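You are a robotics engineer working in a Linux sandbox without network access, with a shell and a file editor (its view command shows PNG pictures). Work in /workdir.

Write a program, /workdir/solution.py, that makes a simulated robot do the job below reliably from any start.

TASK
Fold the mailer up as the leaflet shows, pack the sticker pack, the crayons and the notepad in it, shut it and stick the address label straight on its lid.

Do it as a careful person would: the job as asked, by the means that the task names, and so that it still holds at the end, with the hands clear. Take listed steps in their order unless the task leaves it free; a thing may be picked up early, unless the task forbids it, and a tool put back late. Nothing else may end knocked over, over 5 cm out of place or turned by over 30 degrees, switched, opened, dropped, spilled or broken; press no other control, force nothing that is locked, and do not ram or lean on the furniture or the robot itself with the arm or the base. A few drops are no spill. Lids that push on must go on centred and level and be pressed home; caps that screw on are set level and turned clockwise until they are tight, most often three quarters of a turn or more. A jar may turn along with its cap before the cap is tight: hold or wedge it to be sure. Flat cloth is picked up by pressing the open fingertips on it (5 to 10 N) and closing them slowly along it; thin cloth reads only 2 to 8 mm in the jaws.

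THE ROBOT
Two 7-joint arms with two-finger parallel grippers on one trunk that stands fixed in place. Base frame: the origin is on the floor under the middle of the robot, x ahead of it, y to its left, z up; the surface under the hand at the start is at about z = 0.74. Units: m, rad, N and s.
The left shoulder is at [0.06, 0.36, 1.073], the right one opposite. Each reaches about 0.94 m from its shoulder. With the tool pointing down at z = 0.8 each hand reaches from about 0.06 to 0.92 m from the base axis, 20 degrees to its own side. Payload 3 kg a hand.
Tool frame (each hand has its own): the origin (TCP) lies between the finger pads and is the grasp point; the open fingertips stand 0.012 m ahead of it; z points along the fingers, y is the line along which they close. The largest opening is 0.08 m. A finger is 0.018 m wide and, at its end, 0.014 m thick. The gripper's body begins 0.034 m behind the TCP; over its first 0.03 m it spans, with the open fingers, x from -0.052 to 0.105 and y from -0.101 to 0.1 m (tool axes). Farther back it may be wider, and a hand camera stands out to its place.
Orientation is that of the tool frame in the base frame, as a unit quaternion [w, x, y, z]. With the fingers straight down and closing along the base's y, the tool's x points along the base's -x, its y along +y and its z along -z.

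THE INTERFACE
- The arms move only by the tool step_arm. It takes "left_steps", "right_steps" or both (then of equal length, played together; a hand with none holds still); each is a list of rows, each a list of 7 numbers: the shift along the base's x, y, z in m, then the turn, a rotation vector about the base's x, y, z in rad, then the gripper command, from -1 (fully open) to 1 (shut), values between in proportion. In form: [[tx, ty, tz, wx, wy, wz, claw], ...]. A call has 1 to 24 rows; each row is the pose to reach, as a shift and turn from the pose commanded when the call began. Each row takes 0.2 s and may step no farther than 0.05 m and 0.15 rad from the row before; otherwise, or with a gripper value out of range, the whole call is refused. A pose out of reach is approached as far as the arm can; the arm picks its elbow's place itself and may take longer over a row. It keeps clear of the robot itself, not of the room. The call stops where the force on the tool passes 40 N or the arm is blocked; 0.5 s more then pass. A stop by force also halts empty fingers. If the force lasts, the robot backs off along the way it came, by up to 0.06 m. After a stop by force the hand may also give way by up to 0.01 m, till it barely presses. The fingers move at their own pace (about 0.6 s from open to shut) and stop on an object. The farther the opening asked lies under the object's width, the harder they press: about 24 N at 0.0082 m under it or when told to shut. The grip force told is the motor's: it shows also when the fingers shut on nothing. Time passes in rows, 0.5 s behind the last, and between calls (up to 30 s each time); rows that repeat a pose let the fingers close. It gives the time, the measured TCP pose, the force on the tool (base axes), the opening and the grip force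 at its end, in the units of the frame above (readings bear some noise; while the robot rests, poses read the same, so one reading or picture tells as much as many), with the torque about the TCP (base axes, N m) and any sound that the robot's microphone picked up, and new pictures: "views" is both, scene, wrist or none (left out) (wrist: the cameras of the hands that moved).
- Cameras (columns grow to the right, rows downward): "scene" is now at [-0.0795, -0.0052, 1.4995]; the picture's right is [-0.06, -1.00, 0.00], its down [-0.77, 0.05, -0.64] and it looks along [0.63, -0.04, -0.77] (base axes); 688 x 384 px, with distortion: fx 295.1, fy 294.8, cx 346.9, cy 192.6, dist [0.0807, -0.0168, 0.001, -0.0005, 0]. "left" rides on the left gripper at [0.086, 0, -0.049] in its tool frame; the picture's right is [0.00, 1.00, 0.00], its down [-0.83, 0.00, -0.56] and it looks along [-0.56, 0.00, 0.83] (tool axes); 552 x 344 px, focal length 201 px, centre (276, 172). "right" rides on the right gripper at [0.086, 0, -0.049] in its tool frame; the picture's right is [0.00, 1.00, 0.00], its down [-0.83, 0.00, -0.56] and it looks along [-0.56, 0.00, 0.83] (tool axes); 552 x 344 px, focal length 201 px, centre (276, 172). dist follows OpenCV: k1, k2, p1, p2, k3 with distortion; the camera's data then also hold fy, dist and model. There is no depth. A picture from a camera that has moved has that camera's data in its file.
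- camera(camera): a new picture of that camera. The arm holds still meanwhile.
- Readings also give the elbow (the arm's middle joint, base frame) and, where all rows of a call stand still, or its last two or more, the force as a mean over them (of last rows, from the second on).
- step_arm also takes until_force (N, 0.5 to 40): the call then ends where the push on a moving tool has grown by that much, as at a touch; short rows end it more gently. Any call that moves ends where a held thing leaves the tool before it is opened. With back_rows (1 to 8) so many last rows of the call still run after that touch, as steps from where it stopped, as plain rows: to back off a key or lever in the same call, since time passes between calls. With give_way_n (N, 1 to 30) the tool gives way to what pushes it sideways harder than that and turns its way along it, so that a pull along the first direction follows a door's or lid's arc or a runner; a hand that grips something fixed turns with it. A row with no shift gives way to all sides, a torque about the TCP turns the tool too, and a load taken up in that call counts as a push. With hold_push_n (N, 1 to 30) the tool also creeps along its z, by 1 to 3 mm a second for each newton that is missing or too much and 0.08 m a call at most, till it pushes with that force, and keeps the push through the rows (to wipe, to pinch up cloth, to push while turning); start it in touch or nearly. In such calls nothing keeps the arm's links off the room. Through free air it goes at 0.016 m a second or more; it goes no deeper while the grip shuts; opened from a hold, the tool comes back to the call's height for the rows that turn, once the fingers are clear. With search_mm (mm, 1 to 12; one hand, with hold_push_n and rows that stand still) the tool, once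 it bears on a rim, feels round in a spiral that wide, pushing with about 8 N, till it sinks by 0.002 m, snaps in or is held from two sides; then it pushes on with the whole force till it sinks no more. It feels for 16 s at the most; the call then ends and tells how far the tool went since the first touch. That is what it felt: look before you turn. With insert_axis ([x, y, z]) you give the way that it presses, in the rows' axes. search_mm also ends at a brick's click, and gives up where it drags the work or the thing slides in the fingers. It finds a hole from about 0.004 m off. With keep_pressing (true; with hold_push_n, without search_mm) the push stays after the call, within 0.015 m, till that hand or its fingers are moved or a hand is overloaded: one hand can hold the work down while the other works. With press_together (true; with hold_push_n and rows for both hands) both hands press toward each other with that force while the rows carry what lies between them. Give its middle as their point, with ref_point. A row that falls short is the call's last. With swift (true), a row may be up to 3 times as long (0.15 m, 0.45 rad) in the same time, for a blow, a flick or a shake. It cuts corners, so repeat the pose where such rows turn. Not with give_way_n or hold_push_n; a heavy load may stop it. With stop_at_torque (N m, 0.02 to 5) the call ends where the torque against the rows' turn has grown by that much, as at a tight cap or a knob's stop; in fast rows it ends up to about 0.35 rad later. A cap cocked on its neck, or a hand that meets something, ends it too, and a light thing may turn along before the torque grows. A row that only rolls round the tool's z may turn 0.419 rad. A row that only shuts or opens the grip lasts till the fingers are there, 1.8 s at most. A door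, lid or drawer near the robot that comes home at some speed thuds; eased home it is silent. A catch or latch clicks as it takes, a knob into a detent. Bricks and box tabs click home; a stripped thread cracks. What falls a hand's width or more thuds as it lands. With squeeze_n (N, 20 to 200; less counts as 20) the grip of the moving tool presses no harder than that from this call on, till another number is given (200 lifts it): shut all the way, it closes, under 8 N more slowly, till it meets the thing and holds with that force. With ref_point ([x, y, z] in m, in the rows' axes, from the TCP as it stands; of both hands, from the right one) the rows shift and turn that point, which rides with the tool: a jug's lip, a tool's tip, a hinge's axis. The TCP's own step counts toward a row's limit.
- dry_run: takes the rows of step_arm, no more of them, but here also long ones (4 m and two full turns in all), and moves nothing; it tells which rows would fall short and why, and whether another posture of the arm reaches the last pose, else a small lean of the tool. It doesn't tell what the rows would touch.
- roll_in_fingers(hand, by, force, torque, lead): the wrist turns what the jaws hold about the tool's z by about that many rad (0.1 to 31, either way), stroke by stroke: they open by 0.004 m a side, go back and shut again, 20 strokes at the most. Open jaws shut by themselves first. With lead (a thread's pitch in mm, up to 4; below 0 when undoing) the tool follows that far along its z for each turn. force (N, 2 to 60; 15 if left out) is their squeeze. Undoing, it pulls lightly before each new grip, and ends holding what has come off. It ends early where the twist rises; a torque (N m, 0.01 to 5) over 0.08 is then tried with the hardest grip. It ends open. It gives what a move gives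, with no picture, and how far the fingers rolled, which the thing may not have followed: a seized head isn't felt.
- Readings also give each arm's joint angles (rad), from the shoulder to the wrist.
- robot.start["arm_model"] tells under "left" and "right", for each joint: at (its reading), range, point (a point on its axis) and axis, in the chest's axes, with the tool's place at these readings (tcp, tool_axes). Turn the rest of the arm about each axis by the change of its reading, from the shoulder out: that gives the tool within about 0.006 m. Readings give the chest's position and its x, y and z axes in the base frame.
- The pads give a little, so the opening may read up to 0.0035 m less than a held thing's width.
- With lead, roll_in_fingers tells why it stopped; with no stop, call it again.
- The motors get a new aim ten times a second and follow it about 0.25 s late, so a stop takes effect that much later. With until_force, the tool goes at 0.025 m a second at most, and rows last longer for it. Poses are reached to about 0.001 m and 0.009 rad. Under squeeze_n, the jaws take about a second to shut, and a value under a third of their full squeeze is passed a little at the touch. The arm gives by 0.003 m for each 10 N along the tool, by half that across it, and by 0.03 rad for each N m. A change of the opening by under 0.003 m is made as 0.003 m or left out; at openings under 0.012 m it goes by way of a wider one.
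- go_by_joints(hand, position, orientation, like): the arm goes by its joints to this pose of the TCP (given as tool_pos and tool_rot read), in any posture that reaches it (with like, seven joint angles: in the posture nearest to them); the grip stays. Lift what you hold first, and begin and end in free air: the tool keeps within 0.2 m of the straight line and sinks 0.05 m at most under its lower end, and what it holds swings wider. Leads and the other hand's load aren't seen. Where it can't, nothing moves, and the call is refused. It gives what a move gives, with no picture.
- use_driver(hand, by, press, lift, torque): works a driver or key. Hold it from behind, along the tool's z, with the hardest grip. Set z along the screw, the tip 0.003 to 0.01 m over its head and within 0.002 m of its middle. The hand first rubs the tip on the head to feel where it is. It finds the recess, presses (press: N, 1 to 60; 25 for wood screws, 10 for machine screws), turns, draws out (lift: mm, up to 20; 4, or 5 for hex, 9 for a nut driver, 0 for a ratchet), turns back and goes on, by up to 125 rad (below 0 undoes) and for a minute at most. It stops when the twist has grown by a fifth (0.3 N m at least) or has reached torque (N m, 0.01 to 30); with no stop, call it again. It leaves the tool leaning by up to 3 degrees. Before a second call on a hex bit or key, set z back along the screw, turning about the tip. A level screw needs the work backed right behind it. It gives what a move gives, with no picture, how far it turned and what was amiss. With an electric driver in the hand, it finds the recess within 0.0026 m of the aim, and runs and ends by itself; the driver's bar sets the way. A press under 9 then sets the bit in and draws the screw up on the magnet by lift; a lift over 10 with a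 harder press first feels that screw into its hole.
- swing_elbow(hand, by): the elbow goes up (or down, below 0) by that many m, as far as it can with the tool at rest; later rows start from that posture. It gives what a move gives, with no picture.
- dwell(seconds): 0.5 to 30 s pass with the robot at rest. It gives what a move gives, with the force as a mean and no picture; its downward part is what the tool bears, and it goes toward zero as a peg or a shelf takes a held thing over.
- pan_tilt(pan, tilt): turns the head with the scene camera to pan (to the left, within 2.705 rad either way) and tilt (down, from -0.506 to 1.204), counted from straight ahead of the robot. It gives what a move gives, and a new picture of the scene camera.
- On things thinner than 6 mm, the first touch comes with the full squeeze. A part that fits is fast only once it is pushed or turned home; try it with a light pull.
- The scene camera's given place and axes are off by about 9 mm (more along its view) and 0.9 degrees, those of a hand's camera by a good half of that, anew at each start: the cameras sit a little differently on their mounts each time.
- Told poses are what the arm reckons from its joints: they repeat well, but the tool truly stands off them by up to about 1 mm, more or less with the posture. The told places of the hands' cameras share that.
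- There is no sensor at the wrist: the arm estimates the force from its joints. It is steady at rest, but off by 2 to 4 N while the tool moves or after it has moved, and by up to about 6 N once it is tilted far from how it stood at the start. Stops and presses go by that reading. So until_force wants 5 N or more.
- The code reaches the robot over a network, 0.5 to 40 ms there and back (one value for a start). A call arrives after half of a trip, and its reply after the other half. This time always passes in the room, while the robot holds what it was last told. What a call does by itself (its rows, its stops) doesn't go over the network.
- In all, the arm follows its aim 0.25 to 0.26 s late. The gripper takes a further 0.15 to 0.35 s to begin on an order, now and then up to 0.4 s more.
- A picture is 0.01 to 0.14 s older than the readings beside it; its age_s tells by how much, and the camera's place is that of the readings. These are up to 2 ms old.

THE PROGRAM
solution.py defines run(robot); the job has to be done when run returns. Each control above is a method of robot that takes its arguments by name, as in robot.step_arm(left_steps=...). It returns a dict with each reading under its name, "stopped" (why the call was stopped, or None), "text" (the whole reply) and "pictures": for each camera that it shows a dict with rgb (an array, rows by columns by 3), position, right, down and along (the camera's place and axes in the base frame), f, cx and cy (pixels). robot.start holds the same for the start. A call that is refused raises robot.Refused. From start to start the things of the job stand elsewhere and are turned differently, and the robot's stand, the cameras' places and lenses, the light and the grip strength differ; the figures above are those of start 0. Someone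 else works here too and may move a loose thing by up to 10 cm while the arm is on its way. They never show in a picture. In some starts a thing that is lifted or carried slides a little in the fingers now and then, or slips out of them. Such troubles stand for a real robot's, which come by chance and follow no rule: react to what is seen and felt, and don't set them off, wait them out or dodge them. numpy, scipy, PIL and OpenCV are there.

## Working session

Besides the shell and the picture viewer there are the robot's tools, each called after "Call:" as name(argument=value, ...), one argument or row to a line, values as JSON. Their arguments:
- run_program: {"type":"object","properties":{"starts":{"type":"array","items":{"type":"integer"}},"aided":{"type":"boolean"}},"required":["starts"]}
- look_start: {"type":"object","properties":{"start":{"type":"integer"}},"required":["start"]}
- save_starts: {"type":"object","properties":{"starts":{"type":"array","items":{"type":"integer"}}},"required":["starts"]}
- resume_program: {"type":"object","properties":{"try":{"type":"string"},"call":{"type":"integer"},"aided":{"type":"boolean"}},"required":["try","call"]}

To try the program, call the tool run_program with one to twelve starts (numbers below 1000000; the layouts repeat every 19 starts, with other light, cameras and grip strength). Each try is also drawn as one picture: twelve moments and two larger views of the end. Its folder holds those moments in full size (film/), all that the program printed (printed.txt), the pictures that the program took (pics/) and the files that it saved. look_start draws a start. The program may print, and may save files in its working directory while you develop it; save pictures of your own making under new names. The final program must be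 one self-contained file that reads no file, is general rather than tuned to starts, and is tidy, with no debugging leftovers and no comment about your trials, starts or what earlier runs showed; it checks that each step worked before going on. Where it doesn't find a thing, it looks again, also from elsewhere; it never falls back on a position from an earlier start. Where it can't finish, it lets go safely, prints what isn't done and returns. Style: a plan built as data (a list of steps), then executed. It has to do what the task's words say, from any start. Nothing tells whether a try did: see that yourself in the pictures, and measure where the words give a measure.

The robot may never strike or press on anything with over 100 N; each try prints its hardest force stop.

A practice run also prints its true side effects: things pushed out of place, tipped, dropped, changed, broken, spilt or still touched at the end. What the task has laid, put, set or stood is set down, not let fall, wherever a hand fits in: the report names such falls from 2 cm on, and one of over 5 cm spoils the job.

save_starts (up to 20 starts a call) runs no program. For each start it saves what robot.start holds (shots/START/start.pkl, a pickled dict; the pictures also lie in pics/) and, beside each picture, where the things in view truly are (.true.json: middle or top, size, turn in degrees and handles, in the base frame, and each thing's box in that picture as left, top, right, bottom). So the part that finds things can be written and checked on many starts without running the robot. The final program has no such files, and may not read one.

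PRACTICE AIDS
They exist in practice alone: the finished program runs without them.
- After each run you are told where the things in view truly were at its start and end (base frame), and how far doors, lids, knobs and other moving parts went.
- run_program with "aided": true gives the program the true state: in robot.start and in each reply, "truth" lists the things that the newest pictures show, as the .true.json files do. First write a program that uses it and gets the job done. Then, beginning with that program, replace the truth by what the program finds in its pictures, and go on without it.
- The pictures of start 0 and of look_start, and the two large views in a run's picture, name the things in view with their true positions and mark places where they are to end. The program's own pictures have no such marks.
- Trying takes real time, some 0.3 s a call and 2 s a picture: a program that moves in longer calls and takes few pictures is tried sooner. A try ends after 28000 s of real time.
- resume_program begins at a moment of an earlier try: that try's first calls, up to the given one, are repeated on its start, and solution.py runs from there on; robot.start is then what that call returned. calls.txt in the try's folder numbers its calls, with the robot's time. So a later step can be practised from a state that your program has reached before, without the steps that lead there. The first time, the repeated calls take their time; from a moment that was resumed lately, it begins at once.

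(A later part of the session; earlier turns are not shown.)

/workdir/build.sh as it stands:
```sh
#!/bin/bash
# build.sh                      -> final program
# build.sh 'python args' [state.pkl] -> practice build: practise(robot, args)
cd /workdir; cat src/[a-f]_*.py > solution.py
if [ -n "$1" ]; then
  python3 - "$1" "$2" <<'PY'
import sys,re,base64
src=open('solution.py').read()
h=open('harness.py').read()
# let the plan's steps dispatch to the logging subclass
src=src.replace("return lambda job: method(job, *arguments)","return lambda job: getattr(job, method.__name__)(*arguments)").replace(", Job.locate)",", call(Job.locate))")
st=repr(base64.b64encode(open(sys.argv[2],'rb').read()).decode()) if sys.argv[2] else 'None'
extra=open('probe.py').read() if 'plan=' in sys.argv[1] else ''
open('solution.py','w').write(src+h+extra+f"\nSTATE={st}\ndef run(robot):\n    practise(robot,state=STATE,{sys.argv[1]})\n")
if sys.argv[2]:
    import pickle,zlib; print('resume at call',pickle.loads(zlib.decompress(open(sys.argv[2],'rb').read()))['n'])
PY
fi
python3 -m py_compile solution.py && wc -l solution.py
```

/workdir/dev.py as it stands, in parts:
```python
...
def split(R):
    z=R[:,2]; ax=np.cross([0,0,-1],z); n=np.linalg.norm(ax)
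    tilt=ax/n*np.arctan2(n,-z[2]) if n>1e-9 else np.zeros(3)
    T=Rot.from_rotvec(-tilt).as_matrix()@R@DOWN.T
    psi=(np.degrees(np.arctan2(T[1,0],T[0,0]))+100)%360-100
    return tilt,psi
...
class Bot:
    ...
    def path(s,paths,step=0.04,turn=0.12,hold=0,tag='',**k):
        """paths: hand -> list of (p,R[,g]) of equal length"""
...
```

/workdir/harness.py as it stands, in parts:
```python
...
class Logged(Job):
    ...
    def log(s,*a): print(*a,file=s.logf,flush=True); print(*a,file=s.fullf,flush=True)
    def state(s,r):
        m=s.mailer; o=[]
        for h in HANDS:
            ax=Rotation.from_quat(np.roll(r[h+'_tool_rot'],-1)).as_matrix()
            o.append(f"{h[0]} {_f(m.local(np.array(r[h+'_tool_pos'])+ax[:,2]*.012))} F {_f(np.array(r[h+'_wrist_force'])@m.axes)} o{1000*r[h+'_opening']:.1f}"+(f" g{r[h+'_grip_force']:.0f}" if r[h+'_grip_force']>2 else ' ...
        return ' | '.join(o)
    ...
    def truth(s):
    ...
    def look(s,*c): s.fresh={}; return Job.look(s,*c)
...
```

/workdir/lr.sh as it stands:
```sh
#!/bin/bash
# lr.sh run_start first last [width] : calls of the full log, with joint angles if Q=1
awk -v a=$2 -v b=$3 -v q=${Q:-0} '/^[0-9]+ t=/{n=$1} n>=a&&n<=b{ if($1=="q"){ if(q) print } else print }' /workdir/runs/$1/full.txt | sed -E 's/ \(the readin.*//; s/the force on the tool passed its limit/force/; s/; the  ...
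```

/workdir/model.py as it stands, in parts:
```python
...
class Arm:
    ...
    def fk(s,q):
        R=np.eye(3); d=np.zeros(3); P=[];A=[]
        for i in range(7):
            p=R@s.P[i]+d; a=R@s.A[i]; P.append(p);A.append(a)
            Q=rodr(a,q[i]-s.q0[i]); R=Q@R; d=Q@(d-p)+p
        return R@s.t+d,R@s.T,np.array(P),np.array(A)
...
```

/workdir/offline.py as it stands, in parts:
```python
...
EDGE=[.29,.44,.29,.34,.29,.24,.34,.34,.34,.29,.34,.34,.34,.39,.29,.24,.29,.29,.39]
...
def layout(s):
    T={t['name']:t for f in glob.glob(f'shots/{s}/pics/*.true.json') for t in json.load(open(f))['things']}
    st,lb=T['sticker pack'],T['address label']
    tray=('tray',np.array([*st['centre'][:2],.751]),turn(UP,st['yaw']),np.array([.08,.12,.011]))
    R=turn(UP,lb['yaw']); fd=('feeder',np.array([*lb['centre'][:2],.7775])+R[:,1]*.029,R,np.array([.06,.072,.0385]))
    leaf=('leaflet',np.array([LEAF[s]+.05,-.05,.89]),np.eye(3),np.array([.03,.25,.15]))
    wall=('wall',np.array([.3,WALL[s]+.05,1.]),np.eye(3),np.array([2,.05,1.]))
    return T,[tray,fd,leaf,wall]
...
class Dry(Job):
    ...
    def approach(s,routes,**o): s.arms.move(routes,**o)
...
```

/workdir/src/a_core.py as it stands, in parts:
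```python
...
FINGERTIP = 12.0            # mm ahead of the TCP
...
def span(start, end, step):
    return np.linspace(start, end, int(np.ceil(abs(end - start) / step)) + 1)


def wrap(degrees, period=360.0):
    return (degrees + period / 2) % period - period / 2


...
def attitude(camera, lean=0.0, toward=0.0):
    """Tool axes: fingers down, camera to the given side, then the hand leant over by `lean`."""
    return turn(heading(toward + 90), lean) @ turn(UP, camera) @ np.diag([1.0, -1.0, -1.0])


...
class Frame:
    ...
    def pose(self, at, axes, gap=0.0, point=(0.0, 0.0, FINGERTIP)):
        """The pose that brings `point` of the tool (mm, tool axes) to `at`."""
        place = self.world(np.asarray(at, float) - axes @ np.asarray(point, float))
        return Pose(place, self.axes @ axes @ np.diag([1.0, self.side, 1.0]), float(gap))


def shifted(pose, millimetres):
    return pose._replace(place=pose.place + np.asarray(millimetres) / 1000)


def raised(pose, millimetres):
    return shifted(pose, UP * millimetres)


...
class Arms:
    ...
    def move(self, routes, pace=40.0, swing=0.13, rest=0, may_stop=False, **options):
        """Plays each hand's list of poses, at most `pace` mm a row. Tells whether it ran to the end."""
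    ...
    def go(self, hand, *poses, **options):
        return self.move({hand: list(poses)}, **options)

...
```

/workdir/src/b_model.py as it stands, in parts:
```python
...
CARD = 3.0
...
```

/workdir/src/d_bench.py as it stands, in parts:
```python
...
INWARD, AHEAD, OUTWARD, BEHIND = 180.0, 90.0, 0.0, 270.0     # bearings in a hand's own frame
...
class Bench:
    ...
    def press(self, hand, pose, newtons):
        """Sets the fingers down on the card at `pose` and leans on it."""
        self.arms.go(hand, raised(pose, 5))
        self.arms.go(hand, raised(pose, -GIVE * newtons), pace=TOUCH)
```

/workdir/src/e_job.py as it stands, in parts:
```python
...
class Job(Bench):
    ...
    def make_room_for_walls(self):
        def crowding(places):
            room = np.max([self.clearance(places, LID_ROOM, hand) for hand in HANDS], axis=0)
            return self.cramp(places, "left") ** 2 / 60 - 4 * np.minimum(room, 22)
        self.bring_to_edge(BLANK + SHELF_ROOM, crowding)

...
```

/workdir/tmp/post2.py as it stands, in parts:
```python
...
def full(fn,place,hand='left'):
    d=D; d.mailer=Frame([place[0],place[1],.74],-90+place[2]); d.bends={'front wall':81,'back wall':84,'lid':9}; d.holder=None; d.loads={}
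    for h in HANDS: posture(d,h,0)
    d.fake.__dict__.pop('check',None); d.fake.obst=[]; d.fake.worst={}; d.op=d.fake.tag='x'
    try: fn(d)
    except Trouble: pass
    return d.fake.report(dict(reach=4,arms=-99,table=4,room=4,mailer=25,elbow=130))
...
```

```bash
cd /workdir && cat model.py; Q=1 ./lr.sh 068_start33 62 69 200
```

```text
"""Offline stand-in for the robot: kinematics and clearances only."""
import numpy as np, pickle
from scipy.spatial.transform import Rotation as Rot
START=pickle.load(open('/workdir/shots/0/start.pkl','rb'))
CH=np.array([0,0,1.073])
def rodr(a,t):
    K=np.array([[0,-a[2],a[1]],[a[2],0,-a[0]],[-a[1],a[0],0]]); return np.eye(3)+np.sin(t)*K+(1-np.cos(t))*K@K
class Arm:
    def __init__(s,h):
        m=START['arm_model'][h]; s.h=h
        s.q0=np.array(m['at']); s.lim=np.array(m['range']); s.P=np.array(m['point'])+CH
        s.A=np.array(m['axis']); s.A/=np.linalg.norm(s.A,axis=1)[:,None]
        s.t=np.array(m['tcp'])+CH; s.T=Rot.from_matrix(np.array(m['tool_axes']).T).as_matrix(); s.q=s.q0.copy()
    def fk(s,q):
        R=np.eye(3); d=np.zeros(3); P=[];A=[]
        for i in range(7):
            p=R@s.P[i]+d; a=R@s.A[i]; P.append(p);A.append(a)
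            Q=rodr(a,q[i]-s.q0[i]); R=Q@R; d=Q@(d-p)+p
        return R@s.t+d,R@s.T,np.array(P),np.array(A)
    def ik(s,p,R,q=None,n=40):
        q=(s.q if q is None else q).copy()
        for it in range(n):
            t,T,P,A=s.fk(q); e=np.r_[p-t,0.3*Rot.from_matrix(R@T.T).as_rotvec()]
            J=np.vstack([np.cross(A,t-P).T,0.3*A.T])
            lo=q-s.lim[:,0]; hi=s.lim[:,1]-q
            push=np.clip(0.25-lo,0,1)-np.clip(0.25-hi,0,1)
            if np.linalg.norm(e)<2e-4 and it>=3: break
            w=np.ones(7)
            for k in range(3):
                Jw=J*w; Ji=Jw.T@np.linalg.inv(Jw@Jw.T+1e-5*np.eye(6))
                dq=w*(Ji@e)+(w*((np.eye(7)-Ji@Jw)@(push*0.4)) if it<6 else 0)
                bad=((q+dq<s.lim[:,0])|(q+dq>s.lim[:,1]))&(w>0)&(np.minimum(lo,hi)<1e-3)
                if not bad.any(): break
                w[bad]=0
            m=np.abs(dq).max()
            q=np.clip(q+dq*min(1,0.25/max(m,1e-9)),s.lim[:,0],s.lim[:,1])
        t,T,P,A=s.fk(q)
        return q,np.linalg.norm(np.r_[p-t,0.3*Rot.from_matrix(R@T.T).as_rotvec()])
    def capsules(s):
        t,T,P,A=s.fk(s.q); z=T[:,2]; tip=t+0.012*z
        y5=A[5]*(1 if s.h=='right' else -1); w=P[4]; f=A[4]*np.sign(A[4]@(w-P[3]))
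        e5=w-0.384*f; j7=tip-0.219*z
        return [('upper',P[0],P[2],.075),('elbow',P[3]-.06*A[3],P[3]+.06*A[3],.062),('fore',e5,w-.22*f,.062),
                ('bar',w-.2*f+.04*y5,w+.09*y5,.04),('cap',w+.07*y5,w,.05),('l6',w,j7,.048),('j7',tip-.19*z,tip-.258*z,.045),('l7',tip-.155*z,tip-.16*z,.05)]
def hand_boxes(w):
    """(name, centre, half) in the tool frame, m"""
    B=[('slab',(0,0,-46),(20,104,12)),('slab',(0,0,-88),(30,104,30)),('box',(-40,0,-73),(12,17,23)),('cam',(97,0,-73),(20,21,22)),('strut',(42,0,-98),(14,6,8)),('strut',(68,0,-86),(14,6,8))]
    for g in (1,-1): B+=[('finger',(0,g*(w/2+7),2),(9,7,10)),('finger',(0,g*(w/2+12),-21),(9,12,13))]
    return [(n,np.array(c)/1000,np.array(h)/1000) for n,c,h in B]
def box_points(c,h):
    g=[np.linspace(-a,a,max(2,int(2*a/0.012)+1)) for a in h]
    P=np.stack(np.meshgrid(*g,indexing='ij'),-1).reshape(-1,3); return c+P[(np.abs(np.abs(P)-h)<1e-9).sum(1)>=1]
_cache={}
def hand_points(w):
    k=int(round(w/4))*4
    if k not in _cache:
        L=[(n,box_points(c,h)) for n,c,h in hand_boxes(k)]
        _cache[k]=(np.vstack([p for n,p in L]),np.concatenate([[n]*len(p) for n,p in L]))
    return _cache[k]
def sd_box(P,c,h):
    d=np.abs(P-c)-h; return np.linalg.norm(np.maximum(d,0),axis=-1)+np.minimum(d.max(-1),0)
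def sd_cap(P,a,b,r):
    u=b-a; t=np.clip((P-a)@u/(u@u),0,1); return np.linalg.norm(P-a-t[:,None]*u,axis=1)-r
class Fake:
    class Refused(Exception): pass
    def __init__(s,start=0,obstacles=()):
        st=pickle.load(open(f'/workdir/shots/{start}/start.pkl','rb')); s.start=st
        s.arm={h:Arm(h) for h in ('left','right')}; s.w={h:80 for h in s.arm}; s.p={};s.R={}
        for h,a in s.arm.items():
            a.q=np.array(st[h+'_joint angles']); s.p[h],s.R[h]=a.fk(a.q)[:2]
        s.obst=list(obstacles)+[('stand',np.array([-.03,0,.64]),np.eye(3),np.array([.2,.6,.1]))]
        s.t=0; s.worst={}; s.tag=''; s.extra=None; s.trace=[]
    def cloud(s,h):
        P,n=hand_points(s.w[h]); P=P@s.R[h].T+s.p[h]; r=np.zeros(len(P)); caps=s.arm[h].capsules()
        C=np.vstack([np.linspace(a,b,6) for _,a,b,_ in caps])
        return np.vstack([P,C]),np.r_[r,np.repeat([c[3] for c in caps],6)],np.r_[n,np.repeat([c[0] for c in caps],6)],caps
    def note(s,kind,v,what):
        k=(s.tag,kind)
        if k not in s.worst or v<s.worst[k][0]: s.worst[k]=(v,what)
    def check(s,moved):
        C={h:s.cloud(h) for h in s.arm}
        P,r,n,_=C['left']; Q=(P-s.p['right'])@s.R['right']
        for name,d in [(m,sd_box(Q,c,h)) for m,c,h in hand_boxes(s.w['right'])]+[(m,sd_cap(P,a,b,q)) for m,a,b,q in C['right'][3]]:
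            i=np.argmin(d-r); s.note('arms',1000*(d-r)[i],f'{n[i]}/{name}')
        for h in moved:
            P,r,n,_=C[h]; body=n!='finger'
            on=P[:,0]>s.edge; z=np.where(on&body,P[:,2]-r-.74,1); i=np.argmin(z); s.note('table',1000*z[i],f'{h[0]} {n[i]}')
            for name,c,R,half in s.obst+(s.extra() if s.extra else []):
                d=sd_box((P-c)@R,0,half)-r
                if name.startswith('m ') and not s.tag.endswith('>J'): d=np.where(body,d,1)
                if name=='stand': d=np.where((n=='upper'),1,d)
                i=np.argmin(d); s.note('mailer' if name.startswith('m ') else 'room',1000*d[i],f'{h[0]} {n[i]}/{name}')
    edge=0.24
    def reply(s):
        r={'stopped':None,'text':'','time':round(s.t,1),'pictures':{}}
        for h in s.arm:
            r[h+'_tool_pos']=s.p[h].copy(); r[h+'_tool_rot']=np.roll(Rot.from_matrix(s.R[h]).as_quat(),1)
            r[h+'_wrist_force']=np.zeros(3); r[h+'_opening']=max(3,s.w[h]+(10 if round(s.w[h],3) in(40,36) else 0))/1000; r[h+'_joint angles']=s.arm[h].q.copy(); r[h+'_elbow']=s.arm[h].fk(s.arm[h].q)[2][3]
        return r
    def step_arm(s,left_steps=None,right_steps=None,**k):
        rows={h:r for h,r in (('left',left_steps),('right',right_steps)) if r}; base={h:(s.p[h],s.R[h]) for h in rows}
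        for i in range(len(next(iter(rows.values())))):
            change=False
            for h,r in rows.items():
                if i and r[i]==r[i-1]: continue
                change=True
                s.p[h]=base[h][0]+r[i][:3]; s.R[h]=Rot.from_rotvec(r[i][3:6]).as_matrix()@base[h][1]; s.w[h]=(1-r[i][6])*40
                a=s.arm[h]; a.q,e=a.ik(s.p[h],s.R[h]); m=np.minimum(a.q-a.lim[:,0],a.lim[:,1]-a.q)
                s.note('reach',np.degrees(m.min()) if e<1e-3 else -1000*e,f'{h[0]} j{m.argmin()+1}')
            if change: s.check(rows); s.note('elbow',640-1000*s.arm['left'].fk(s.arm['left'].q)[2][3][1],'')
            s.t+=.2
        s.t+=.5; return {**s.reply(),'text':'heard: click, click' if k.get('squeeze_n')==20 else ''}
    def go_by_joints(s,hand,position,orientation,like=None):
        a=s.arm[hand]; p=np.array(position); R=Rot.from_quat(np.roll(orientation,-1)).as_matrix()
        q,e=a.ik(p,R,np.array(like),200); q0=a.q.copy()
        for t in np.linspace(0,1,14)[1:]:
            a.q=q0+(q-q0)*t; s.p[hand],s.R[hand]=a.fk(a.q)[:2]; s.check([hand])
        s.p[hand],s.R[hand]=p,R; s.t+=3; return s.reply()
    def swing_elbow(s,hand,by):
        a=s.arm[hand]; c=s.chains[hand]
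        if abs(c.swing(a.q))>10: a.q=swung(a,c,10*np.sign(c.swing(a.q)))
        s.t+=2; s.swings=getattr(s,'swings',0)+1; return s.reply()
    def dwell(s,seconds): s.t+=seconds; return s.reply()
    def report(s,limits=dict(reach=3,arms=15,table=6,room=10,mailer=3,elbow=160),everything=False):
        out=[]
        for tag in dict.fromkeys(k[0] for k in s.worst):
            L=[f'{k[1]} {v[0]:.0f} ({v[1]})' for k,v in s.worst.items() if k[0]==tag and (everything or v[0]<limits[k[1]])]
            if L: out.append(f'{tag}: '+', '.join(L))
        return out
def swung(a,c,deg):
    q=a.q.copy(); p,R=a.fk(q)[:2]
    for i in range(200):
        d=deg-c.swing(q)
        if abs(d)<.7: break
        t,T,P,A=a.fk(q); n=np.linalg.svd(np.vstack([np.cross(A,t-P).T,A.T]))[2][-1]
        n*=np.sign((c.swing(q+1e-3*n)-c.swing(q))*d); q2=q+n*.03
        if np.any((q2<a.lim[:,0]+.03)|(q2>a.lim[:,1]-.03)): break
        q=q2
    return a.ik(p,R,q)[0]
65 t=74 raise_front_wall:1060 l -35,-119,-16 F 1,1,0 o0.0 g24 | r 25,8,39 F 1,0,1 o0.0 g24  
      q [ 1.1  0.6  0.1  2.2 -1.4  0.6 -0.6] [ 0.8  0.5 -0.3  2.2  0.4  1.2  0.1]
66 t=74 press:956 l -35,-119,-16 F 0,1,1 o0.0 g24 | r 25,9,14 F 0,-1,2 o0.0 g24  
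      q [ 1.1  0.6  0.1  2.2 -1.4  0.6 -0.6] [ 0.7  0.6 -0.3  2.2  0.5  1.2  0. ]
67 t=76 press:957 l -35,-119,-16 F 0,1,1 o0.0 g24 | r 25,8,9 F 3,-4,20 o0.0 g24  
      q [ 1.1  0.6  0.1  2.2 -1.4  0.6 -0.6] [ 0.7  0.6 -0.3  2.2  0.5  1.1  0. ]
68 t=80 raise_front_wall:1063 l -34,-36,37 F -2,-0,-1 o0.0 g24 | r 25,10,9 F 1,2,1 o0.8 stopped in row 16 (right hand): force at 40 N
      q [ 1.2  0.5  0.   2.2 -1.5  0.7 -0.6] [ 0.7  0.6 -0.3  2.2  0.5  1.1  0. ]
  TROUBLE a move was stopped: stopped in row 16 (right hand): force at 40 N
69 t=81 back_off:1457 l -34,-36,35 F -1,-0,-2 o30.0 | r 25,11,9 F 1,1,2 o0.0  
      q [ 1.1  0.5  0.   2.2 -1.5  0.7 -0.6] [ 0.7  0.6 -0.3  2.2  0.5  1.1  0. ]
```

```bash
cd /workdir && cat > probe.py <<'EOF'

def probe(self):
        self.make_room_for_walls()
        arms, pusher = self.arms, self.wall_pusher
        holder = self.mailer.pose((25, 15, CARD), attitude(BEHIND, 42, AHEAD), point=(-9, 0, FINGERTIP))
        under = pusher(-1, 2)
        before = shifted(under, -12 * self.mailer.axes[:, 1])
        self.approach({"left": [raised(before, 70)], "right": [raised(holder, 100)]})
        arms.move({"left": [before, under], "right": [raised(holder, 30)]})
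        self.press("right", holder, 16)
        st=span(0,143,10)
        arms.go("left", *map(pusher, st[:9]), pace=12)
        for a in st[9:]:
            arms.go("left", pusher(a), pace=12, may_stop=True)
            self.fresh={}; self.look("scene"); self.log(a, self.state(arms.reply), self.truth())
        self.look("left","right")
EOF
./build.sh "plan=[Step('p',probe,None)],tries=1" runs/068_start33/state02.pkl; grep -n "^==" runs/068_start33/log.txt
```

```text
resume at call 54
1673 solution.py
1:== 0 find the things on the table (call 0, t=0)
3:== 1 lift the lid off the table (call 15, t=13)
6:== 2 fold up the front wall (call 54, t=62)
10:== 2 fold up the front wall (call 79, t=93, AGAIN)
13:== 3 fold up the back wall (call 119, t=166)
17:== 3 fold up the back wall (call 142, t=192, AGAIN)
```

Call:
resume_program(
  try="068_start33",
  call=54,
  aided=true,
)

```text
start 33: the program ran to its end; ended at 84 s after 30 calls; force stops 1, the hardest at 40 N; side effects: mailer is still touched; mailer front is still touched; picture: runs/069_start33/film.png
truly, at the start (base frame, m): mailer middle [0.426, -0.086, 0.741], turned -104.0 degrees; sticker pack middle [0.486, 0.303, 0.752], turned 119.0 degrees; mailer inside top [0.43, -0.087, 0.743], turned -104.0 degrees; crayons middle [0.416, 0.265, 0.753], turned 120.0 degrees; notepad middle [0.557, 0.342, 0.752], turned 117.0 degrees; address label middle [0.556, -0.342, 0.815], turned -84.0 degrees; mailer back wall middle [0.512, -0.107, 0.741], turned to -0.0 degrees (shut 90.0, open 0.0); mailer right back ear middle [0.481, -0.224, 0.741], turned to 0.0 degrees (shut 90.0, open 0.0); mailer lid middle [0.595, -0.128, 0.741], turned to -0.0 degrees (shut 90.0, open 0.0); mailer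 right lid wing middle [0.571, -0.233, 0.741], turned to 0.0 degrees (shut 90.0, open 0.0); mailer right outer wall middle [0.395, -0.21, 0.741], turned to -0.0 degrees (shut 90.0, open 0.0); label feeder middle [0.598, -0.337, 0.777], turned -84.0 degrees; mailer right wall top middle [0.388, -0.241, 0.741], turned to 0.0 degrees (shut 90.0, open 0.0); mailer tuck flap middle [0.676, -0.147, 0.741], turned to -0.0 degrees (shut 90.0, open 0.0); mailer left back ear middle [0.539, 0.011, 0.741], turned to 0.0 degrees (shut 90.0, open 0.0); mailer left lid wing middle [0.623, -0.023, 0.741], turned to 0.0 degrees (shut 90.0, open 0.0)
truly, at the end (base frame, m): mailer middle [0.385, -0.13, 0.741], turned -90.0 degrees; sticker pack middle [0.486, 0.303, 0.752], turned 119.0 degrees; mailer inside top [0.389, -0.13, 0.743], turned -90.0 degrees; crayons middle [0.416, 0.265, 0.753], turned 120.0 degrees; address label middle [0.556, -0.342, 0.815], turned -84.0 degrees; mailer front wall middle [0.345, -0.13, 0.763], turned to 130.1 degrees (shut 90.0, open 0.0); mailer back wall middle [0.472, -0.13, 0.751], turned to 19.2 degrees (shut 90.0, open 0.0); mailer left front ear middle [0.344, -0.009, 0.763], turned to -0.7 degrees (shut 90.0, open 0.0); mailer right outer wall middle [0.385, -0.258, 0.742], turned to 0.1 degrees (shut 90.0, open 0.0); mailer right front ear middle [0.344, -0.251, 0.763], turned to -0.7 degrees (shut 90.0, open 0.0); mailer left outer wall middle [0.385, -0.003, 0.742], turned to 0.0 degrees (shut 90.0, open 0.0); mailer right back ear middle [0.47, -0.251, 0.751], turned to 0.0 degrees (shut 90.0, open 0.0); mailer right wall top middle [0.385, -0.29, 0.742], turned to 0.4 degrees (shut 90.0, open 0.0); mailer left wall top middle [0.385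, 0.03, 0.742], turned to 0.4 degrees (shut 90.0, open 0.0); mailer lid middle [0.553, -0.13, 0.779], turned to -0.1 degrees (shut 90.0, open 0.0); mailer left back ear middle [0.47, -0.009, 0.751], turned to 0.0 degrees (shut 90.0, open 0.0)
truly, parts that move: mailer back wall turns from 90 (shut) to 0 (open) degrees: -0 at the start, -2 to 52.2 on the way, 19.2 at the end; mailer right back ear turns from 90 (shut) to 0 (open) degrees: 0 at the start, 0 to 0 on the way, 0 at the end; mailer lid turns from 90 (shut) to 0 (open) degrees: -0 at the start, -1.3 to 11.7 on the way, -0.1 at the end; mailer right lid wing turns from 90 (shut) to 0 (open) degrees: 0 at the start, 0 to 0 on the way, 0 at the end; mailer right outer wall turns from 90 (shut) to 0 (open) degrees: -0 at the start, -0 to 0.1 on the way, 0.1 at the end; mailer right wall top turns from 90 (shut) to 0 (open) degrees: 0 at the start, 0 to 0.4 on the way, 0.4 at the end; mailer tuck flap turns from 90 (shut) to 0 (open) degrees: -0 at the start, -0.1 to 1.1 on the way, 1.1 at the end; mailer left back ear turns from 90 (shut) to 0 (open) degrees: 0 at the start, 0 to 0 on the way, 0 at the end
```

```bash
cd /workdir && ./lr.sh 069_start33 60 100 200 | grep -v "^  #"; cat crop.py; ls runs/069_start33/pics | tail -8
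```

```text
60 t=71 approach:826 l -54,-121,61 F -1,0,-2 o3.2 | r 42,9,113 F 1,1,0 o4.1  
61 t=72 approach:826 l -35,-131,54 F 0,2,-0 o0.0 g24 | r 25,8,109 F 2,1,-0 o0.0 g24  
65 t=73  l -35,-119,-16 F -1,-0,-2 o0.0 g24 | r 26,8,39 F 0,-1,2 o0.0 g25  
66 t=74 press:956 l -35,-119,-16 F -1,1,-1 o0.0 g24 | r 25,8,14 F 0,1,2 o0.0 g25  
67 t=76 press:957 l -35,-119,-16 F -1,0,0 o0.0 g24 | r 25,8,9 F 4,-3,19 o0.0 g24  
68 t=78  l -35,-79,41 F -0,-4,-1 o0.0 g24 | r 24,10,9 F 0,1,16 o0.0 g25  
69 t=79  l -35,-71,42 F -2,-1,-3 o0.0 g24 | r 24,10,9 F -0,1,16 o0.0 g24  
85.8 l -35,-71,42 F -2,-1,-3 o0.0 g24 | r 24,10,9 F -0,1,16 o0.0 g24 M[-2,3,1 y-1.6 t0] BW=20 FW=81
71 t=79  l -35,-63,43 F 1,-3,-3 o0.0 g24 | r 24,10,9 F -0,1,17 o0.0 g24  
95.33333333333333 l -35,-63,43 F 1,-3,-3 o0.0 g24 | r 24,10,9 F -0,1,17 o0.0 g24 M[-2,3,1 y-1.6 t0] BW=20 FW=90
73 t=80  l -34,-56,42 F -0,-3,-0 o0.0 g24 | r 24,10,9 F -0,1,16 o0.0 g24  
104.86666666666666 l -34,-56,42 F -0,-3,-0 o0.0 g24 | r 24,10,9 F -0,1,16 o0.0 g24 M[-2,3,1 y-1.6 t0] BW=20 FW=99
75 t=81  l -34,-48,40 F -1,-4,-2 o0.0 g24 | r 24,10,9 F -0,1,16 o0.0 g24  
114.4 l -34,-48,40 F -1,-4,-2 o0.0 g24 | r 24,10,9 F -0,1,16 o0.0 g24 M[-2,3,1 y-1.6 t0] BW=20 FW=109
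77 t=82  l -34,-41,37 F 0,-3,-2 o0.0 g24 | r 24,10,9 F -0,1,17 o0.0 g24  
123.93333333333334 l -34,-41,37 F 0,-3,-2 o0.0 g24 | r 24,10,9 F -0,1,17 o0.0 g24 M[-2,3,1 y-1.6 t0] BW=20 FW=119
79 t=82  l -34,-32,36 F 0,-4,-0 o0.0 g24 | r 24,10,9 F -0,1,16 o0.0 g24  
133.46666666666667 l -34,-32,36 F 0,-4,-0 o0.0 g24 | r 24,10,9 F -0,1,16 o0.0 g24 M[-2,4,1 y-1.6 t0] BW=20 FW=128
81 t=83  l -34,-25,36 F -3,2,2 o0.0 g24 | r 25,11,9 F 1,2,2 o0.0 stopped in row 1 (right hand): force at 40 N
143.0 l -34,-25,36 F -3,2,2 o0.0 g24 | r 25,11,9 F 1,2,2 o0.0 M[-1,7,1 y-2.6 t0] BW=19 FW=130
END call 84 t=83 []
"""crop.py run first last cams cols [x y w h scale]"""
import sys,glob,os,cv2,numpy as np
run=glob.glob(f'/workdir/runs/{sys.argv[1]}*')[0]; a,b=map(int,sys.argv[2:4]); cams=sys.argv[4].split(','); cols=int(sys.argv[5])
box=list(map(float,sys.argv[6:11])) or [250,110,200,170,2]
calls=[int(l.split()[0]) for l in open(run+'/calls.txt') if l.split()[-1] in('camera','pan_tilt')]
files=[f for f in sorted(glob.glob(run+'/pics/*.png'),key=lambda f:int(os.path.basename(f).split('_')[0])) if not os.path.basename(f).startswith('000')]
ims=[]; x,y,w,h=map(int,box[:4]); W,H=int(w*box[4]),int(h*box[4])
for n,f in zip(calls[::-1],files[::-1]):
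    c=os.path.basename(f)[:-4].split('_')[1]
    if a<=n<=b and c in cams:
        im=cv2.imread(f); im=im[y:y+h,x:x+w] if c=='scene' else im[::-1,::-1]
        im=np.ascontiguousarray(cv2.resize(im,(W,H),interpolation=cv2.INTER_CUBIC)); cv2.putText(im,f'{n}',(3,16),0,.6,(0,0,255),2); ims.insert(0,im)
while len(ims)%cols: ims.append(np.zeros_like(ims[0]))
cv2.imwrite('/workdir/tmp/a.png',np.vstack([np.hstack(ims[i:i+cols]) for i in range(0,len(ims),cols)]))
093_scene.json
093_scene.png
095_scene.json
095_scene.png
096_left.json
096_left.png
097_right.json
097_right.png
```

```bash
cd /workdir && python3 -c "
import cv2,numpy as np
p='runs/069_start33/pics/'
a=cv2.imread(p+'093_scene.png')[120:300,280:520]; b=cv2.imread(p+'095_scene.png')[120:300,280:520]
a,b=[cv2.resize(i,(552,414),interpolation=cv2.INTER_CUBIC) for i in (a,b)]
cv2.imwrite('tmp/a.png',np.vstack([np.hstack([a,b]),np.hstack([cv2.imread(p+'096_left.png'),cv2.imread(p+'097_right.png')])]))"
```

```text
(no output)
```

View /workdir/tmp/a.png

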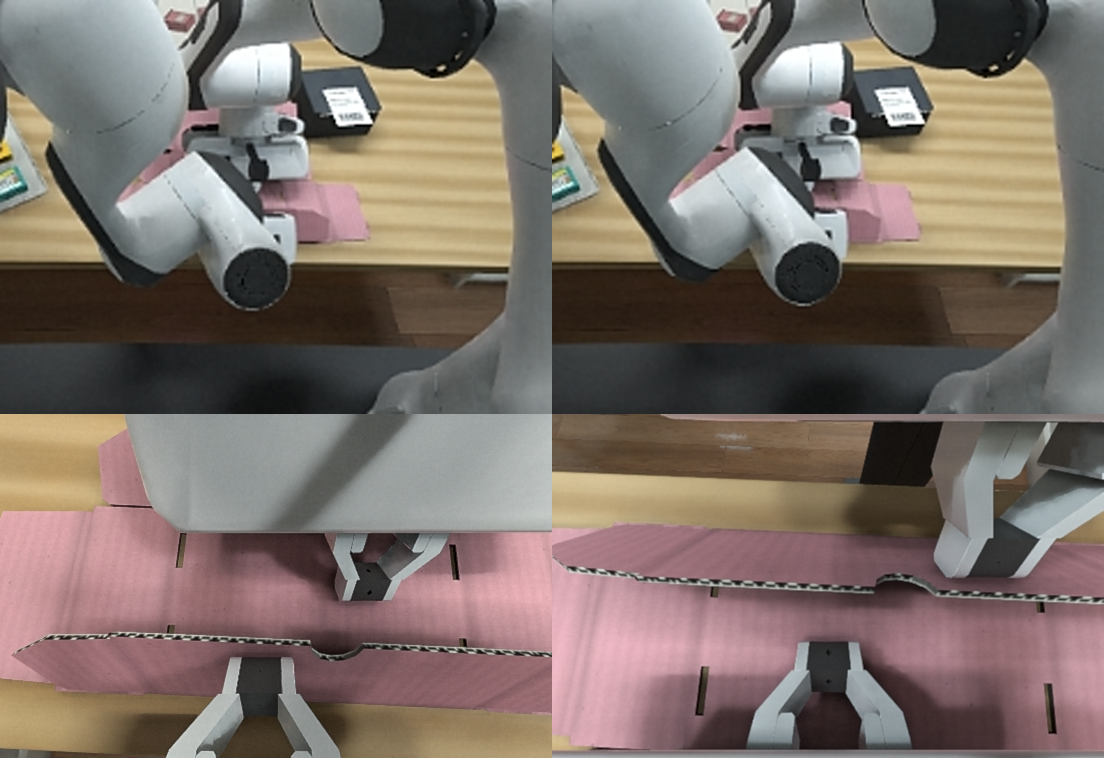

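```bash
cd /workdir && for d in runs/068*; do echo $d $(grep -A8 "== 2" $d/log.txt | grep "FW:" | sed 's/.*\] FW/FW/' | cut -c1-110); done; grep -l "front wall turns" runs/*/*.txt | head -3; grep -h "FW=1[2-5][0-9]" runs/*/full.txt | grep -o "FW=1[0-9]*" | sort | uniq -c
```

```text
runs/068_start21 FW:81 BW:20 L:0 B:20 || M[0,3,22 y0.3 t20]
runs/068_start22 FW:79 BW:21 L:-1 B:21 || M[1,6,22 y0.3 t20] bw~1
runs/068_start23 FW:94 BW:19 L:1 B:20 || M[1,2,22 y-0.1 t20] bw~1
runs/068_start24
runs/068_start26 FW:81 BW:19 L:1 B:20 || M[-0,4,22 y-0.1 t20] bw~1
runs/068_start27 FW:80 BW:20 L:1 B:20 || M[-1,5,22 y-0.0 t20]
runs/068_start29 FW:80 BW:19 L:1 B:19 || M[0,4,22 y0.6 t20]
runs/068_start32 FW:80 BW:18 L:1 B:19 || M[1,3,22 y-0.1 t20]
runs/068_start33 FW:62 BW:17 L:0 B:0 || M[0,-1,2 y0.5 t0] bw~19 FW:81 BW:17 L:1 B:18 || M[-0,2,20 y0.4 t18] bw~1
runs/068_start34 FW:80 BW:19 L:1 B:20 || M[-0,4,22 y-0.3 t20] bw~1
runs/068_start35 FW:69 BW:17 L:1 B:18 || M[0,4,21 y0.1 t19] bw~1 FW:91 BW:17 L:1 B:18 || M[0,3,21 y0.4 t18] bw~1
runs/068_start37 FW:81 BW:19 L:1 B:19 || M[0,3,22 y0.3 t20] bw~1
      1 FW=128
      1 FW=130
```

```bash
cd /workdir && cat > tmp/body.py <<'EOF'
import re,glob,sys,numpy as np
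sys.path.insert(0,'/workdir'); import model
A={h:model.Arm(h) for h in('left','right')}
print(np.round(A['right'].P,3),np.round(A['right'].lim,2))
rows=[]
for f in glob.glob('runs/06[0-8]*/full.txt'):
    L=open(f).read().split('\n')
    for a,b in zip(L,L[1:]):
        if b.startswith('      q'):
            q=np.array(re.findall(r'-?\d+\.\d*',b),float).reshape(2,7)
            for h,qq in zip(A,q):
                t,T,P,ax=A[h].fk(qq); w=P[4]; j7=t-.207*T[:,2]; s=P[1]
                rows.append((np.linalg.norm((w-s)[:2]),np.linalg.norm((j7-s)[:2]),w[2],w[0],w[1],qq[3],qq[5],h,f[5:16],a.split()[2],'BODY' if "robot's body" in a else ''))
rows.sort()
seen=set()
for r in rows[:400]:
    k=(r[7],r[9],r[10],r[8] if r[10] else '')
    if k in seen: continue
    seen.add(k); print(np.round(r[:7],3),*r[7:])
    if len(seen)>22: break
for r in rows:
    if r[-1] and r[7]=='right': print(np.round(r[:7],3),*r[7:])
EOF
python3 tmp/body.py; cat > tmp/lay2.py <<'EOF'
DRY=1
exec(open('offline.py').read())
for s in range(19):
    T,o=layout(s); m=T['mailer']
    print(s,EDGE[s],'mailer',np.round(m['centre'][:2],2),round(wrap(m['yaw']+90)),'tray',np.round(o[0][1][:2],2),round(T['sticker pack']['yaw']),'feeder',np.round(o[1][1][:2],2),round(T['address label']['yaw']))
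EOF
python3 tmp/lay2.py
```

```text
[[ 0.06  -0.36   1.073]
 [ 0.06  -0.36   1.073]
 [-0.049 -0.374  1.369]
 [ 0.026 -0.356  1.398]
 [ 0.387 -0.276  1.265]
 [ 0.387 -0.276  1.265]
 [ 0.473 -0.258  1.158]] [[-2.86  2.86]
 [-1.73  1.73]
 [-2.86  2.86]
 [ 0.1   3.04]
 [-2.86  2.86]
 [-0.58  3.12]
 [-3.65  2.08]]
[ 0.195  0.277  0.962  0.23  -0.264  3.    -0.2  ] right 068_start24 slide:906 
[ 0.201  0.287  1.174  0.254 -0.409  3.     0.9  ] right 068_start34 swing_elbow 
[ 0.209  0.276  1.154  0.255 -0.436  3.     1.1  ] right 068_start34 back_off:1458 
[ 0.218  0.303  1.127  0.277 -0.338  3.     0.7  ] right 068_start24 approach:826 
[ 0.218  0.306  1.209  0.274 -0.317  2.9    0.9  ] right 068_start24 survey:783 
[0.219 0.301 1.207 0.275 0.401 2.9   1.   ] left 068_start22 take_hold:926 
[ 0.219  0.292  1.121  0.279 -0.358  3.     0.7  ] right 068_start24 go_by_joints 
[ 0.22   0.298  1.027  0.277 -0.323  3.     0.1  ] right 068_start24 back_off:1457 
[ 0.22   0.298  1.027  0.277 -0.323  3.     0.1  ] right 068_start24 slide:904 BODY
[0.221 0.308 1.205 0.28  0.367 2.9   0.9  ] left 068_start22 swing_elbow 
[ 0.222  0.309  1.109  0.277 -0.316  3.     0.6  ] right 068_start34 retire:744 
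[ 0.222  0.224  1.108  0.265 -0.274  3.     0.8  ] right 068_start26 stick_label:1424 
[ 0.222  0.281  1.042  0.216 -0.201  3.     0.2  ] right 068_start24 slide:907 
[0.223 0.303 1.103 0.264 0.272 3.    0.4  ] left 068_start21 approach:826 
[ 0.223  0.308  1.201  0.283 -0.348  2.9    1.   ] right 068_start22 take_hold:926 
[ 0.224  0.311  1.055  0.276 -0.303  3.     0.2  ] right 068_start21 raise_back_wall:1041 
[0.224 0.21  1.087 0.181 0.171 3.    0.3  ] left 068_start22 go_by_joints 
[0.225 0.31  1.08  0.265 0.269 3.    0.4  ] left 068_start22 raise_back_wall:1041 
[ 0.225  0.291  1.078  0.274 -0.429  3.     0.7  ] right 068_start34 approach:826 BODY
[ 0.231  0.316  0.959  0.291 -0.354  2.9   -0.   ] right 068_start33 press:956 
[ 0.231  0.316  0.959  0.291 -0.354  2.9   -0.1  ] right 068_start33 press:957 
[ 0.231  0.316  0.959  0.291 -0.354  2.9   -0.1  ] right 068_start33 raise_back_wall:1035 
[ 0.231  0.316  0.959  0.291 -0.354  2.9   -0.1  ] right 068_start33 raise_back_wall:1036 
[ 0.22   0.298  1.027  0.277 -0.323  3.     0.1  ] right 068_start24 slide:904 BODY
[ 0.22   0.298  1.027  0.277 -0.323  3.     0.1  ] right 068_start24 slide:904 BODY
[ 0.225  0.291  1.078  0.274 -0.429  3.     0.7  ] right 068_start34 approach:826 BODY
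[ 0.225  0.291  1.078  0.274 -0.429  3.     0.7  ] right 068_start34 approach:826 BODY
[ 0.225  0.291  1.078  0.274 -0.429  3.     0.7  ] right 068_start34 approach:826 BODY
0 0.29 mailer [ 0.47 -0.11] -13 tray [0.64 0.25] -17 feeder [ 0.56 -0.44] -89
1 0.44 mailer [ 0.6  -0.02] 12 tray [0.7  0.45] 62 feeder [ 0.73 -0.3 ] -95
2 0.29 mailer [0.46 0.  ] 13 tray [0.5  0.37] 149 feeder [ 0.54 -0.34] -104
3 0.34 mailer [ 0.49 -0.03] 115 tray [0.72 0.37] 128 feeder [ 0.63 -0.29] -103
4 0.29 mailer [ 0.49 -0.09] -50 tray [0.64 0.29] -155 feeder [ 0.54 -0.44] -80
5 0.24 mailer [ 0.44 -0.17] 18 tray [0.49 0.2 ] -135 feeder [ 0.5  -0.46] -114
6 0.34 mailer [0.51 0.02] -24 tray [0.68 0.32] -148 feeder [ 0.61 -0.39] -58
7 0.34 mailer [ 0.51 -0.11] -11 tray [0.57 0.2 ] 77 feeder [ 0.61 -0.41] -101
8 0.34 mailer [ 0.49 -0.14] 33 tray [0.55 0.26] 98 feeder [ 0.59 -0.46] -118
9 0.29 mailer [ 0.45 -0.12] 23 tray [0.49 0.36] -124 feeder [ 0.58 -0.38] -74
10 0.34 mailer [ 0.52 -0.08] 8 tray [0.51 0.29] -164 feeder [ 0.6  -0.47] -67
11 0.34 mailer [ 0.51 -0.07] 1 tray [0.72 0.28] -53 feeder [ 0.61 -0.41] -104
12 0.34 mailer [ 0.47 -0.17] 36 tray [0.52 0.25] 95 feeder [ 0.64 -0.44] -87
13 0.39 mailer [ 0.58 -0.14] 26 tray [0.62 0.25] 58 feeder [ 0.65 -0.46] -74
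14 0.29 mailer [ 0.43 -0.09] -14 tray [0.49 0.3 ] 119 feeder [ 0.58 -0.34] -84
15 0.24 mailer [ 0.44 -0.21] -9 tray [0.48 0.24] -113 feeder [ 0.54 -0.47] -117
16 0.29 mailer [ 0.46 -0.2 ] -1 tray [0.44 0.26] -33 feeder [ 0.57 -0.46] -118
17 0.29 mailer [ 0.45 -0.17] 32 tray [0.64 0.27] 106 feeder [ 0.52 -0.44] -83
18 0.39 mailer [ 0.5  -0.09] 14 tray [0.56 0.29] 54 feeder [ 0.63 -0.44] -111
```

```bash
cd /workdir && grep -h "slide:90[5-6]\|  #" runs/068_start22/full.txt | head -48 | sed -E 's/ \(the readin.*//; s/the force on the tool passed its limit/force/; s/; the commanded.*//; s/ out of reach, approached as far as the arm can//' | cut -c1-210; Q=1 ./lr.sh 068_start23 24 43 220 | tail -22
```

```text
22 t=19 slide:905 l -11,144,4 F -1,-0,9 o0.0 g16 | r 5,-46,5 F -3,-0,11 o0.0 g15  
23 t=22 slide:906 l 22,155,5 F -4,-2,12 o0.0 g17 | r -37,-27,5 F 5,-1,8 o0.0 g15  
24 t=24 slide:906 l 38,153,5 F 1,-1,1 o6.8 | r -58,-15,5 F 1,0,1 o0.0 g15 stopped in row 7 (left hand): force at 40 N
  #31 t=31 at 0.467,-0.026,96 [0.91]  || M[3,-1,2 y-0.3 t0]
40 t=39 slide:905 l -53,134,4 F 0,1,12 o0.0 g16 | r 25,-42,5 F -2,-1,11 o0.0 g16  
41 t=40 slide:906 l -51,134,5 F 1,0,1 o0.0 g16 | r 24,-42,5 F 0,-1,1 o0.0 g16 stopped in row 3 (left hand): force at 40 N
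  #48 t=49 at 0.466,-0.027,95 [0.97]  || M[3,-2,2 y0.1 t0]
57 t=58 slide:905 l -55,133,4 F 1,0,12 o0.0 g17 | r 26,-41,5 F -3,-2,12 o0.0 g16  
58 t=61 slide:906 l -33,146,5 F -1,-0,8 o8.6 | r -1,-44,5 F 0,-0,2 o0.0 g16 stopped in row 9 (left hand): force at 40 N
  #65 t=69 at 0.458,-0.024,85 [0.97]  || M[3,-1,2 y-0.2 t0]
74 t=78 slide:905 l -75,122,4 F -0,-1,13 o0.0 g16 | r 35,-35,5 F -3,-2,11 o0.0 g16  
75 t=79 slide:906 l -71,124,5 F 2,-1,2 o10.1 | r 33,-37,6 F 1,0,0 o0.0 g15 stopped in row 4 (left hand): force at 40 N
  #82 t=88 at 0.456,-0.025,83 [0.98]  || M[4,-1,2 y-0.0 t0]
91 t=97 slide:905 l -78,119,5 F 0,-0,14 o0.0 g16 | r 37,-35,5 F -1,-0,8 o0.0 g17  
92 t=100 slide:906 l -40,141,4 F -5,-3,13 o0.0 g16 | r 8,-46,5 F 4,1,9 o0.0 g16  
93 t=102 slide:906 l 4,140,5 F -5,-0,12 o0.0 g16 | r -29,-50,5 F 7,-2,10 o0.0 g16  
94 t=104 slide:906 l 20,133,5 F -4,2,12 o0.0 g16 | r -43,-49,5 F 5,-2,10 o0.0 g17  
  #101 t=112 at 0.436,-0.031,39 [0.08, 0.98]  || M[3,1,2 y-0.5 t0] bw~1
110 t=121 slide:905 l -129,34,5 F 1,-1,11 o0.0 g16 | r 61,5,5 F 1,-3,11 o0.0 g16  
111 t=122 slide:906 l -127,38,5 F 3,1,0 o0.7 | r 61,5,5 F 0,0,0 o0.0 g16 stopped in row 4 (left hand): force at 40 N
  #118 t=131 at 0.435,-0.031,37 [0.98]  || M[2,2,2 y-0.3 t0] bw~1
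127 t=140 slide:905 l -129,32,5 F -0,-0,10 o0.0 g16 | r 62,7,5 F 0,-3,12 o0.0 g14  
128 t=142 slide:906 l -124,53,5 F 1,1,1 o0.4 | r 59,-2,5 F 0,0,2 o0.0 g14 stopped in row 8 (left hand): force at 40 N
  #135 t=149 at 0.434,-0.030,31 [0.98]  || M[2,2,2 y-0.6 t0] bw~1
144 t=158 slide:905 l -130,16,5 F -0,-0,9 o0.0 g16 | r 62,14,5 F 0,-2,12 o0.0 g15  
145 t=161 slide:906 l -121,67,4 F 0,-4,13 o0.0 g17 | r 54,-10,5 F 3,5,10 o0.0 g15  
146 t=163 slide:906 l -105,96,5 F 2,2,2 o8.6 g3 | r 43,-29,5 F 0,-1,5 o0.0 g14 stopped in row 7 (left hand): force at 40 N
  #153 t=170 at 0.434,-0.023,3 [0.24, 0.99]  || M[1,2,1 y0.2 t0] bw~-1
161 t=177 slide:905 l -130,15,5 F 1,-0,12 o0.0 g15 | r 120,15,5 F 0,-1,12 o0.0 g16  
162 t=180 slide:906 l -133,16,5 F 4,-0,12 o0.0 g14 | r 116,-3,5 F 3,7,11 o0.0 g16  
  #169 t=188 at 0.426,-0.019,-1 [0.99]  || M[1,3,2 y-0.4 t0] bw~1
  #178 t=195 at 0.427,-0.019,-1 [0.99]  || M[1,2,2 y-0.4 t0] bw~1
  #201 t=225 at 0.426,-0.020,-0 [0.99] BW:22 L:-0 || M[1,2,2 y-0.5 t0] bw~21
  #224 t=277 at 0.431,-0.019,-2 [0.99] FW:79 BW:21 L:-1 B:21 || M[1,6,22 y0.3 t20] bw~1
  #251 t=314 at 0.367,0.030,8 [0.09, 0.97] BW:64 L:0 || M[1,3,2 y-0.5 t0] bw~64
  #276 t=375 at 0.360,0.030,7 [0.96] BW:83 L:11 || M[1,2,2 y-0.6 t0] bw~86
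  #290 t=391 at 0.455,0.030,-5 [0.95] BW:83 L:6 || M[1,-1,2 y0.3 t0] BW=80 FW=90 L=9
  #310 t=426 at 0.456,0.030,-5 [0.91] RBE:84 RFE:70 BW:78 L:5 || M[1,0,2 y1.2 t0] BW=74 FW=90 L=9 RBE=84 RFE=79
  #317 t=435 at 0.453,0.031,-5 [0.83] BW:75 L:8 || M[2,3,1 y-0.5 t0] RFE=79
  #330 t=448 at 0.470,-0.000,-0 [0.98] BW:74 L:9 || M[2,3,1 y0.1 t0] BW=74 FW=90 L=9 RBE=84 RFE=79
  #351 t=483 at 0.472,-0.000,-0 [0.98] LBE:83 LFE:78 BW:76 L:9 || M[2,3,1 y0.4 t0] BW=76 FW=90 LBE=82 LFE=81 L=9 RBE=84 RFE=79
  #355 t=485 at 0.472,-0.000,-0 [0.98] BW:77 L:7 || M[2,3,2 y0.4 t0] BW=76 FW=89 LBE=82 LFE=81 L=9 RBE=84 RFE=79
  #384 t=537 at 0.471,0.002,-0 [0.84] LOW:47 BW:84 L:8 || M[1,2,1 y0.1 t0] LFE=81 LIWn=46 LOW=49 LWT=46 RFE=79
  #396 t=548 at 0.469,0.002,-0 [0.94] BW:81 L:9 || M[1,2,1 y0.3 t0] BW=81 FW=90 LBE=82 LFE=87 LIWn=46 LOW=48 L=9 RBE=84 RFE=79
28 t=37 retire:744 l -190,-308,200 F 0,1,0 o79.6 | r 249,222,200 F 1,-0,-1 o79.6  
      q [ 0.6 -0.3 -0.4  2.7 -0.2  0.7 -0.3] [ 0.6 -0.4 -0.8  2.7 -0.4  0.8 -0.6]
  #31 t=37 at 0.381,-0.068,-20 [0.07, 0.98]  || M[1,-1,2 y0.3 t0] bw~1
32 t=39 approach:826 l -275,-39,176 F -1,-0,0 o56.4 | r 252,127,176 F 1,0,2 o55.6  
      q [ 0.8 -0.2 -0.4  2.7 -0.   0.6 -0.7] [ 0.7 -0.4 -0.7  2.9 -0.4  0.6 -0.6]
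33 t=40 approach:826 l -213,-17,152 F -0,-1,1 o32.0 | r 195,79,152 F 1,0,-0 o32.0  
      q [ 0.9 -0.  -0.4  2.6  0.2  0.6 -1.1] [ 0.8 -0.4 -0.7  2.9 -0.3  0.5 -0.6]
34 t=41 approach:826 l -150,7,128 F -1,-2,2 o8.4 | r 139,31,128 F 1,0,2 o8.0  
      q [ 0.9  0.1 -0.3  2.5  0.5  0.5 -1.6] [ 1.  -0.3 -0.7  3.  -0.2  0.3 -0.6]
35 t=42 approach:826 l -130,15,120 F 0,-1,1 o0.0 g23 | r 120,15,120 F 1,0,1 o0.0 g25  
      q [ 0.9  0.2 -0.3  2.4  0.5  0.5 -1.7] [ 1.1 -0.3 -0.8  3.  -0.1  0.2 -0.7]
39 t=45 slide:904 l -131,14,9 F -0,-0,2 o0.0 g24 | r 120,16,9 F 1,1,3 o0.0 g24  
      q [ 0.8  0.5 -0.1  2.4  0.9  0.3 -2. ] [ 2.8 -0.5 -2.2  2.8  1.  -0.3 -1.7]
40 t=46 slide:905 l -130,14,5 F 0,-3,12 o0.0 g23 | r 120,15,5 F 1,-1,15 o0.0 g24  
      q [ 0.8  0.5 -0.1  2.3  0.9  0.3 -2. ] [ 2.8 -0.6 -2.2  2.8  1.  -0.4 -1.7]
41 t=50 slide:906 l -120,-40,5 F -1,4,8 o0.0 g24 | r 108,61,5 F 5,-4,14 o0.0 g24  
      q [ 0.9  0.4  0.   2.5  1.3  0.1 -1.9] [ 2.7 -0.9 -2.1  2.4  1.9 -0.5 -3.2]
42 t=51 slide:906 l -117,-47,5 F -1,5,10 o0.0 g24 | r 105,68,5 F 5,-3,14 o0.0 g24  
      q [ 0.9  0.4  0.   2.5  1.3  0.1 -1.8] [ 2.6 -0.9 -2.1  2.3  1.9 -0.6 -3.4]
43 t=52 slide:907 l -116,-50,91 F -0,-1,1 o0.0 g24 | r 104,68,64 F 1,1,0 o0.0 g24  right hand: row 3 (row 3: joint 6, 7 at its end (1 is at the shoulder); short by 0.027 m and 0.0 rad)
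      q [ 1.1  0.1 -0.3  2.7  0.7  0.2 -1.3] [ 2.6 -0.7 -2.   2.3  2.2 -0.6 -3.6]
  TROUBLE a move was stopped: it fell short
```

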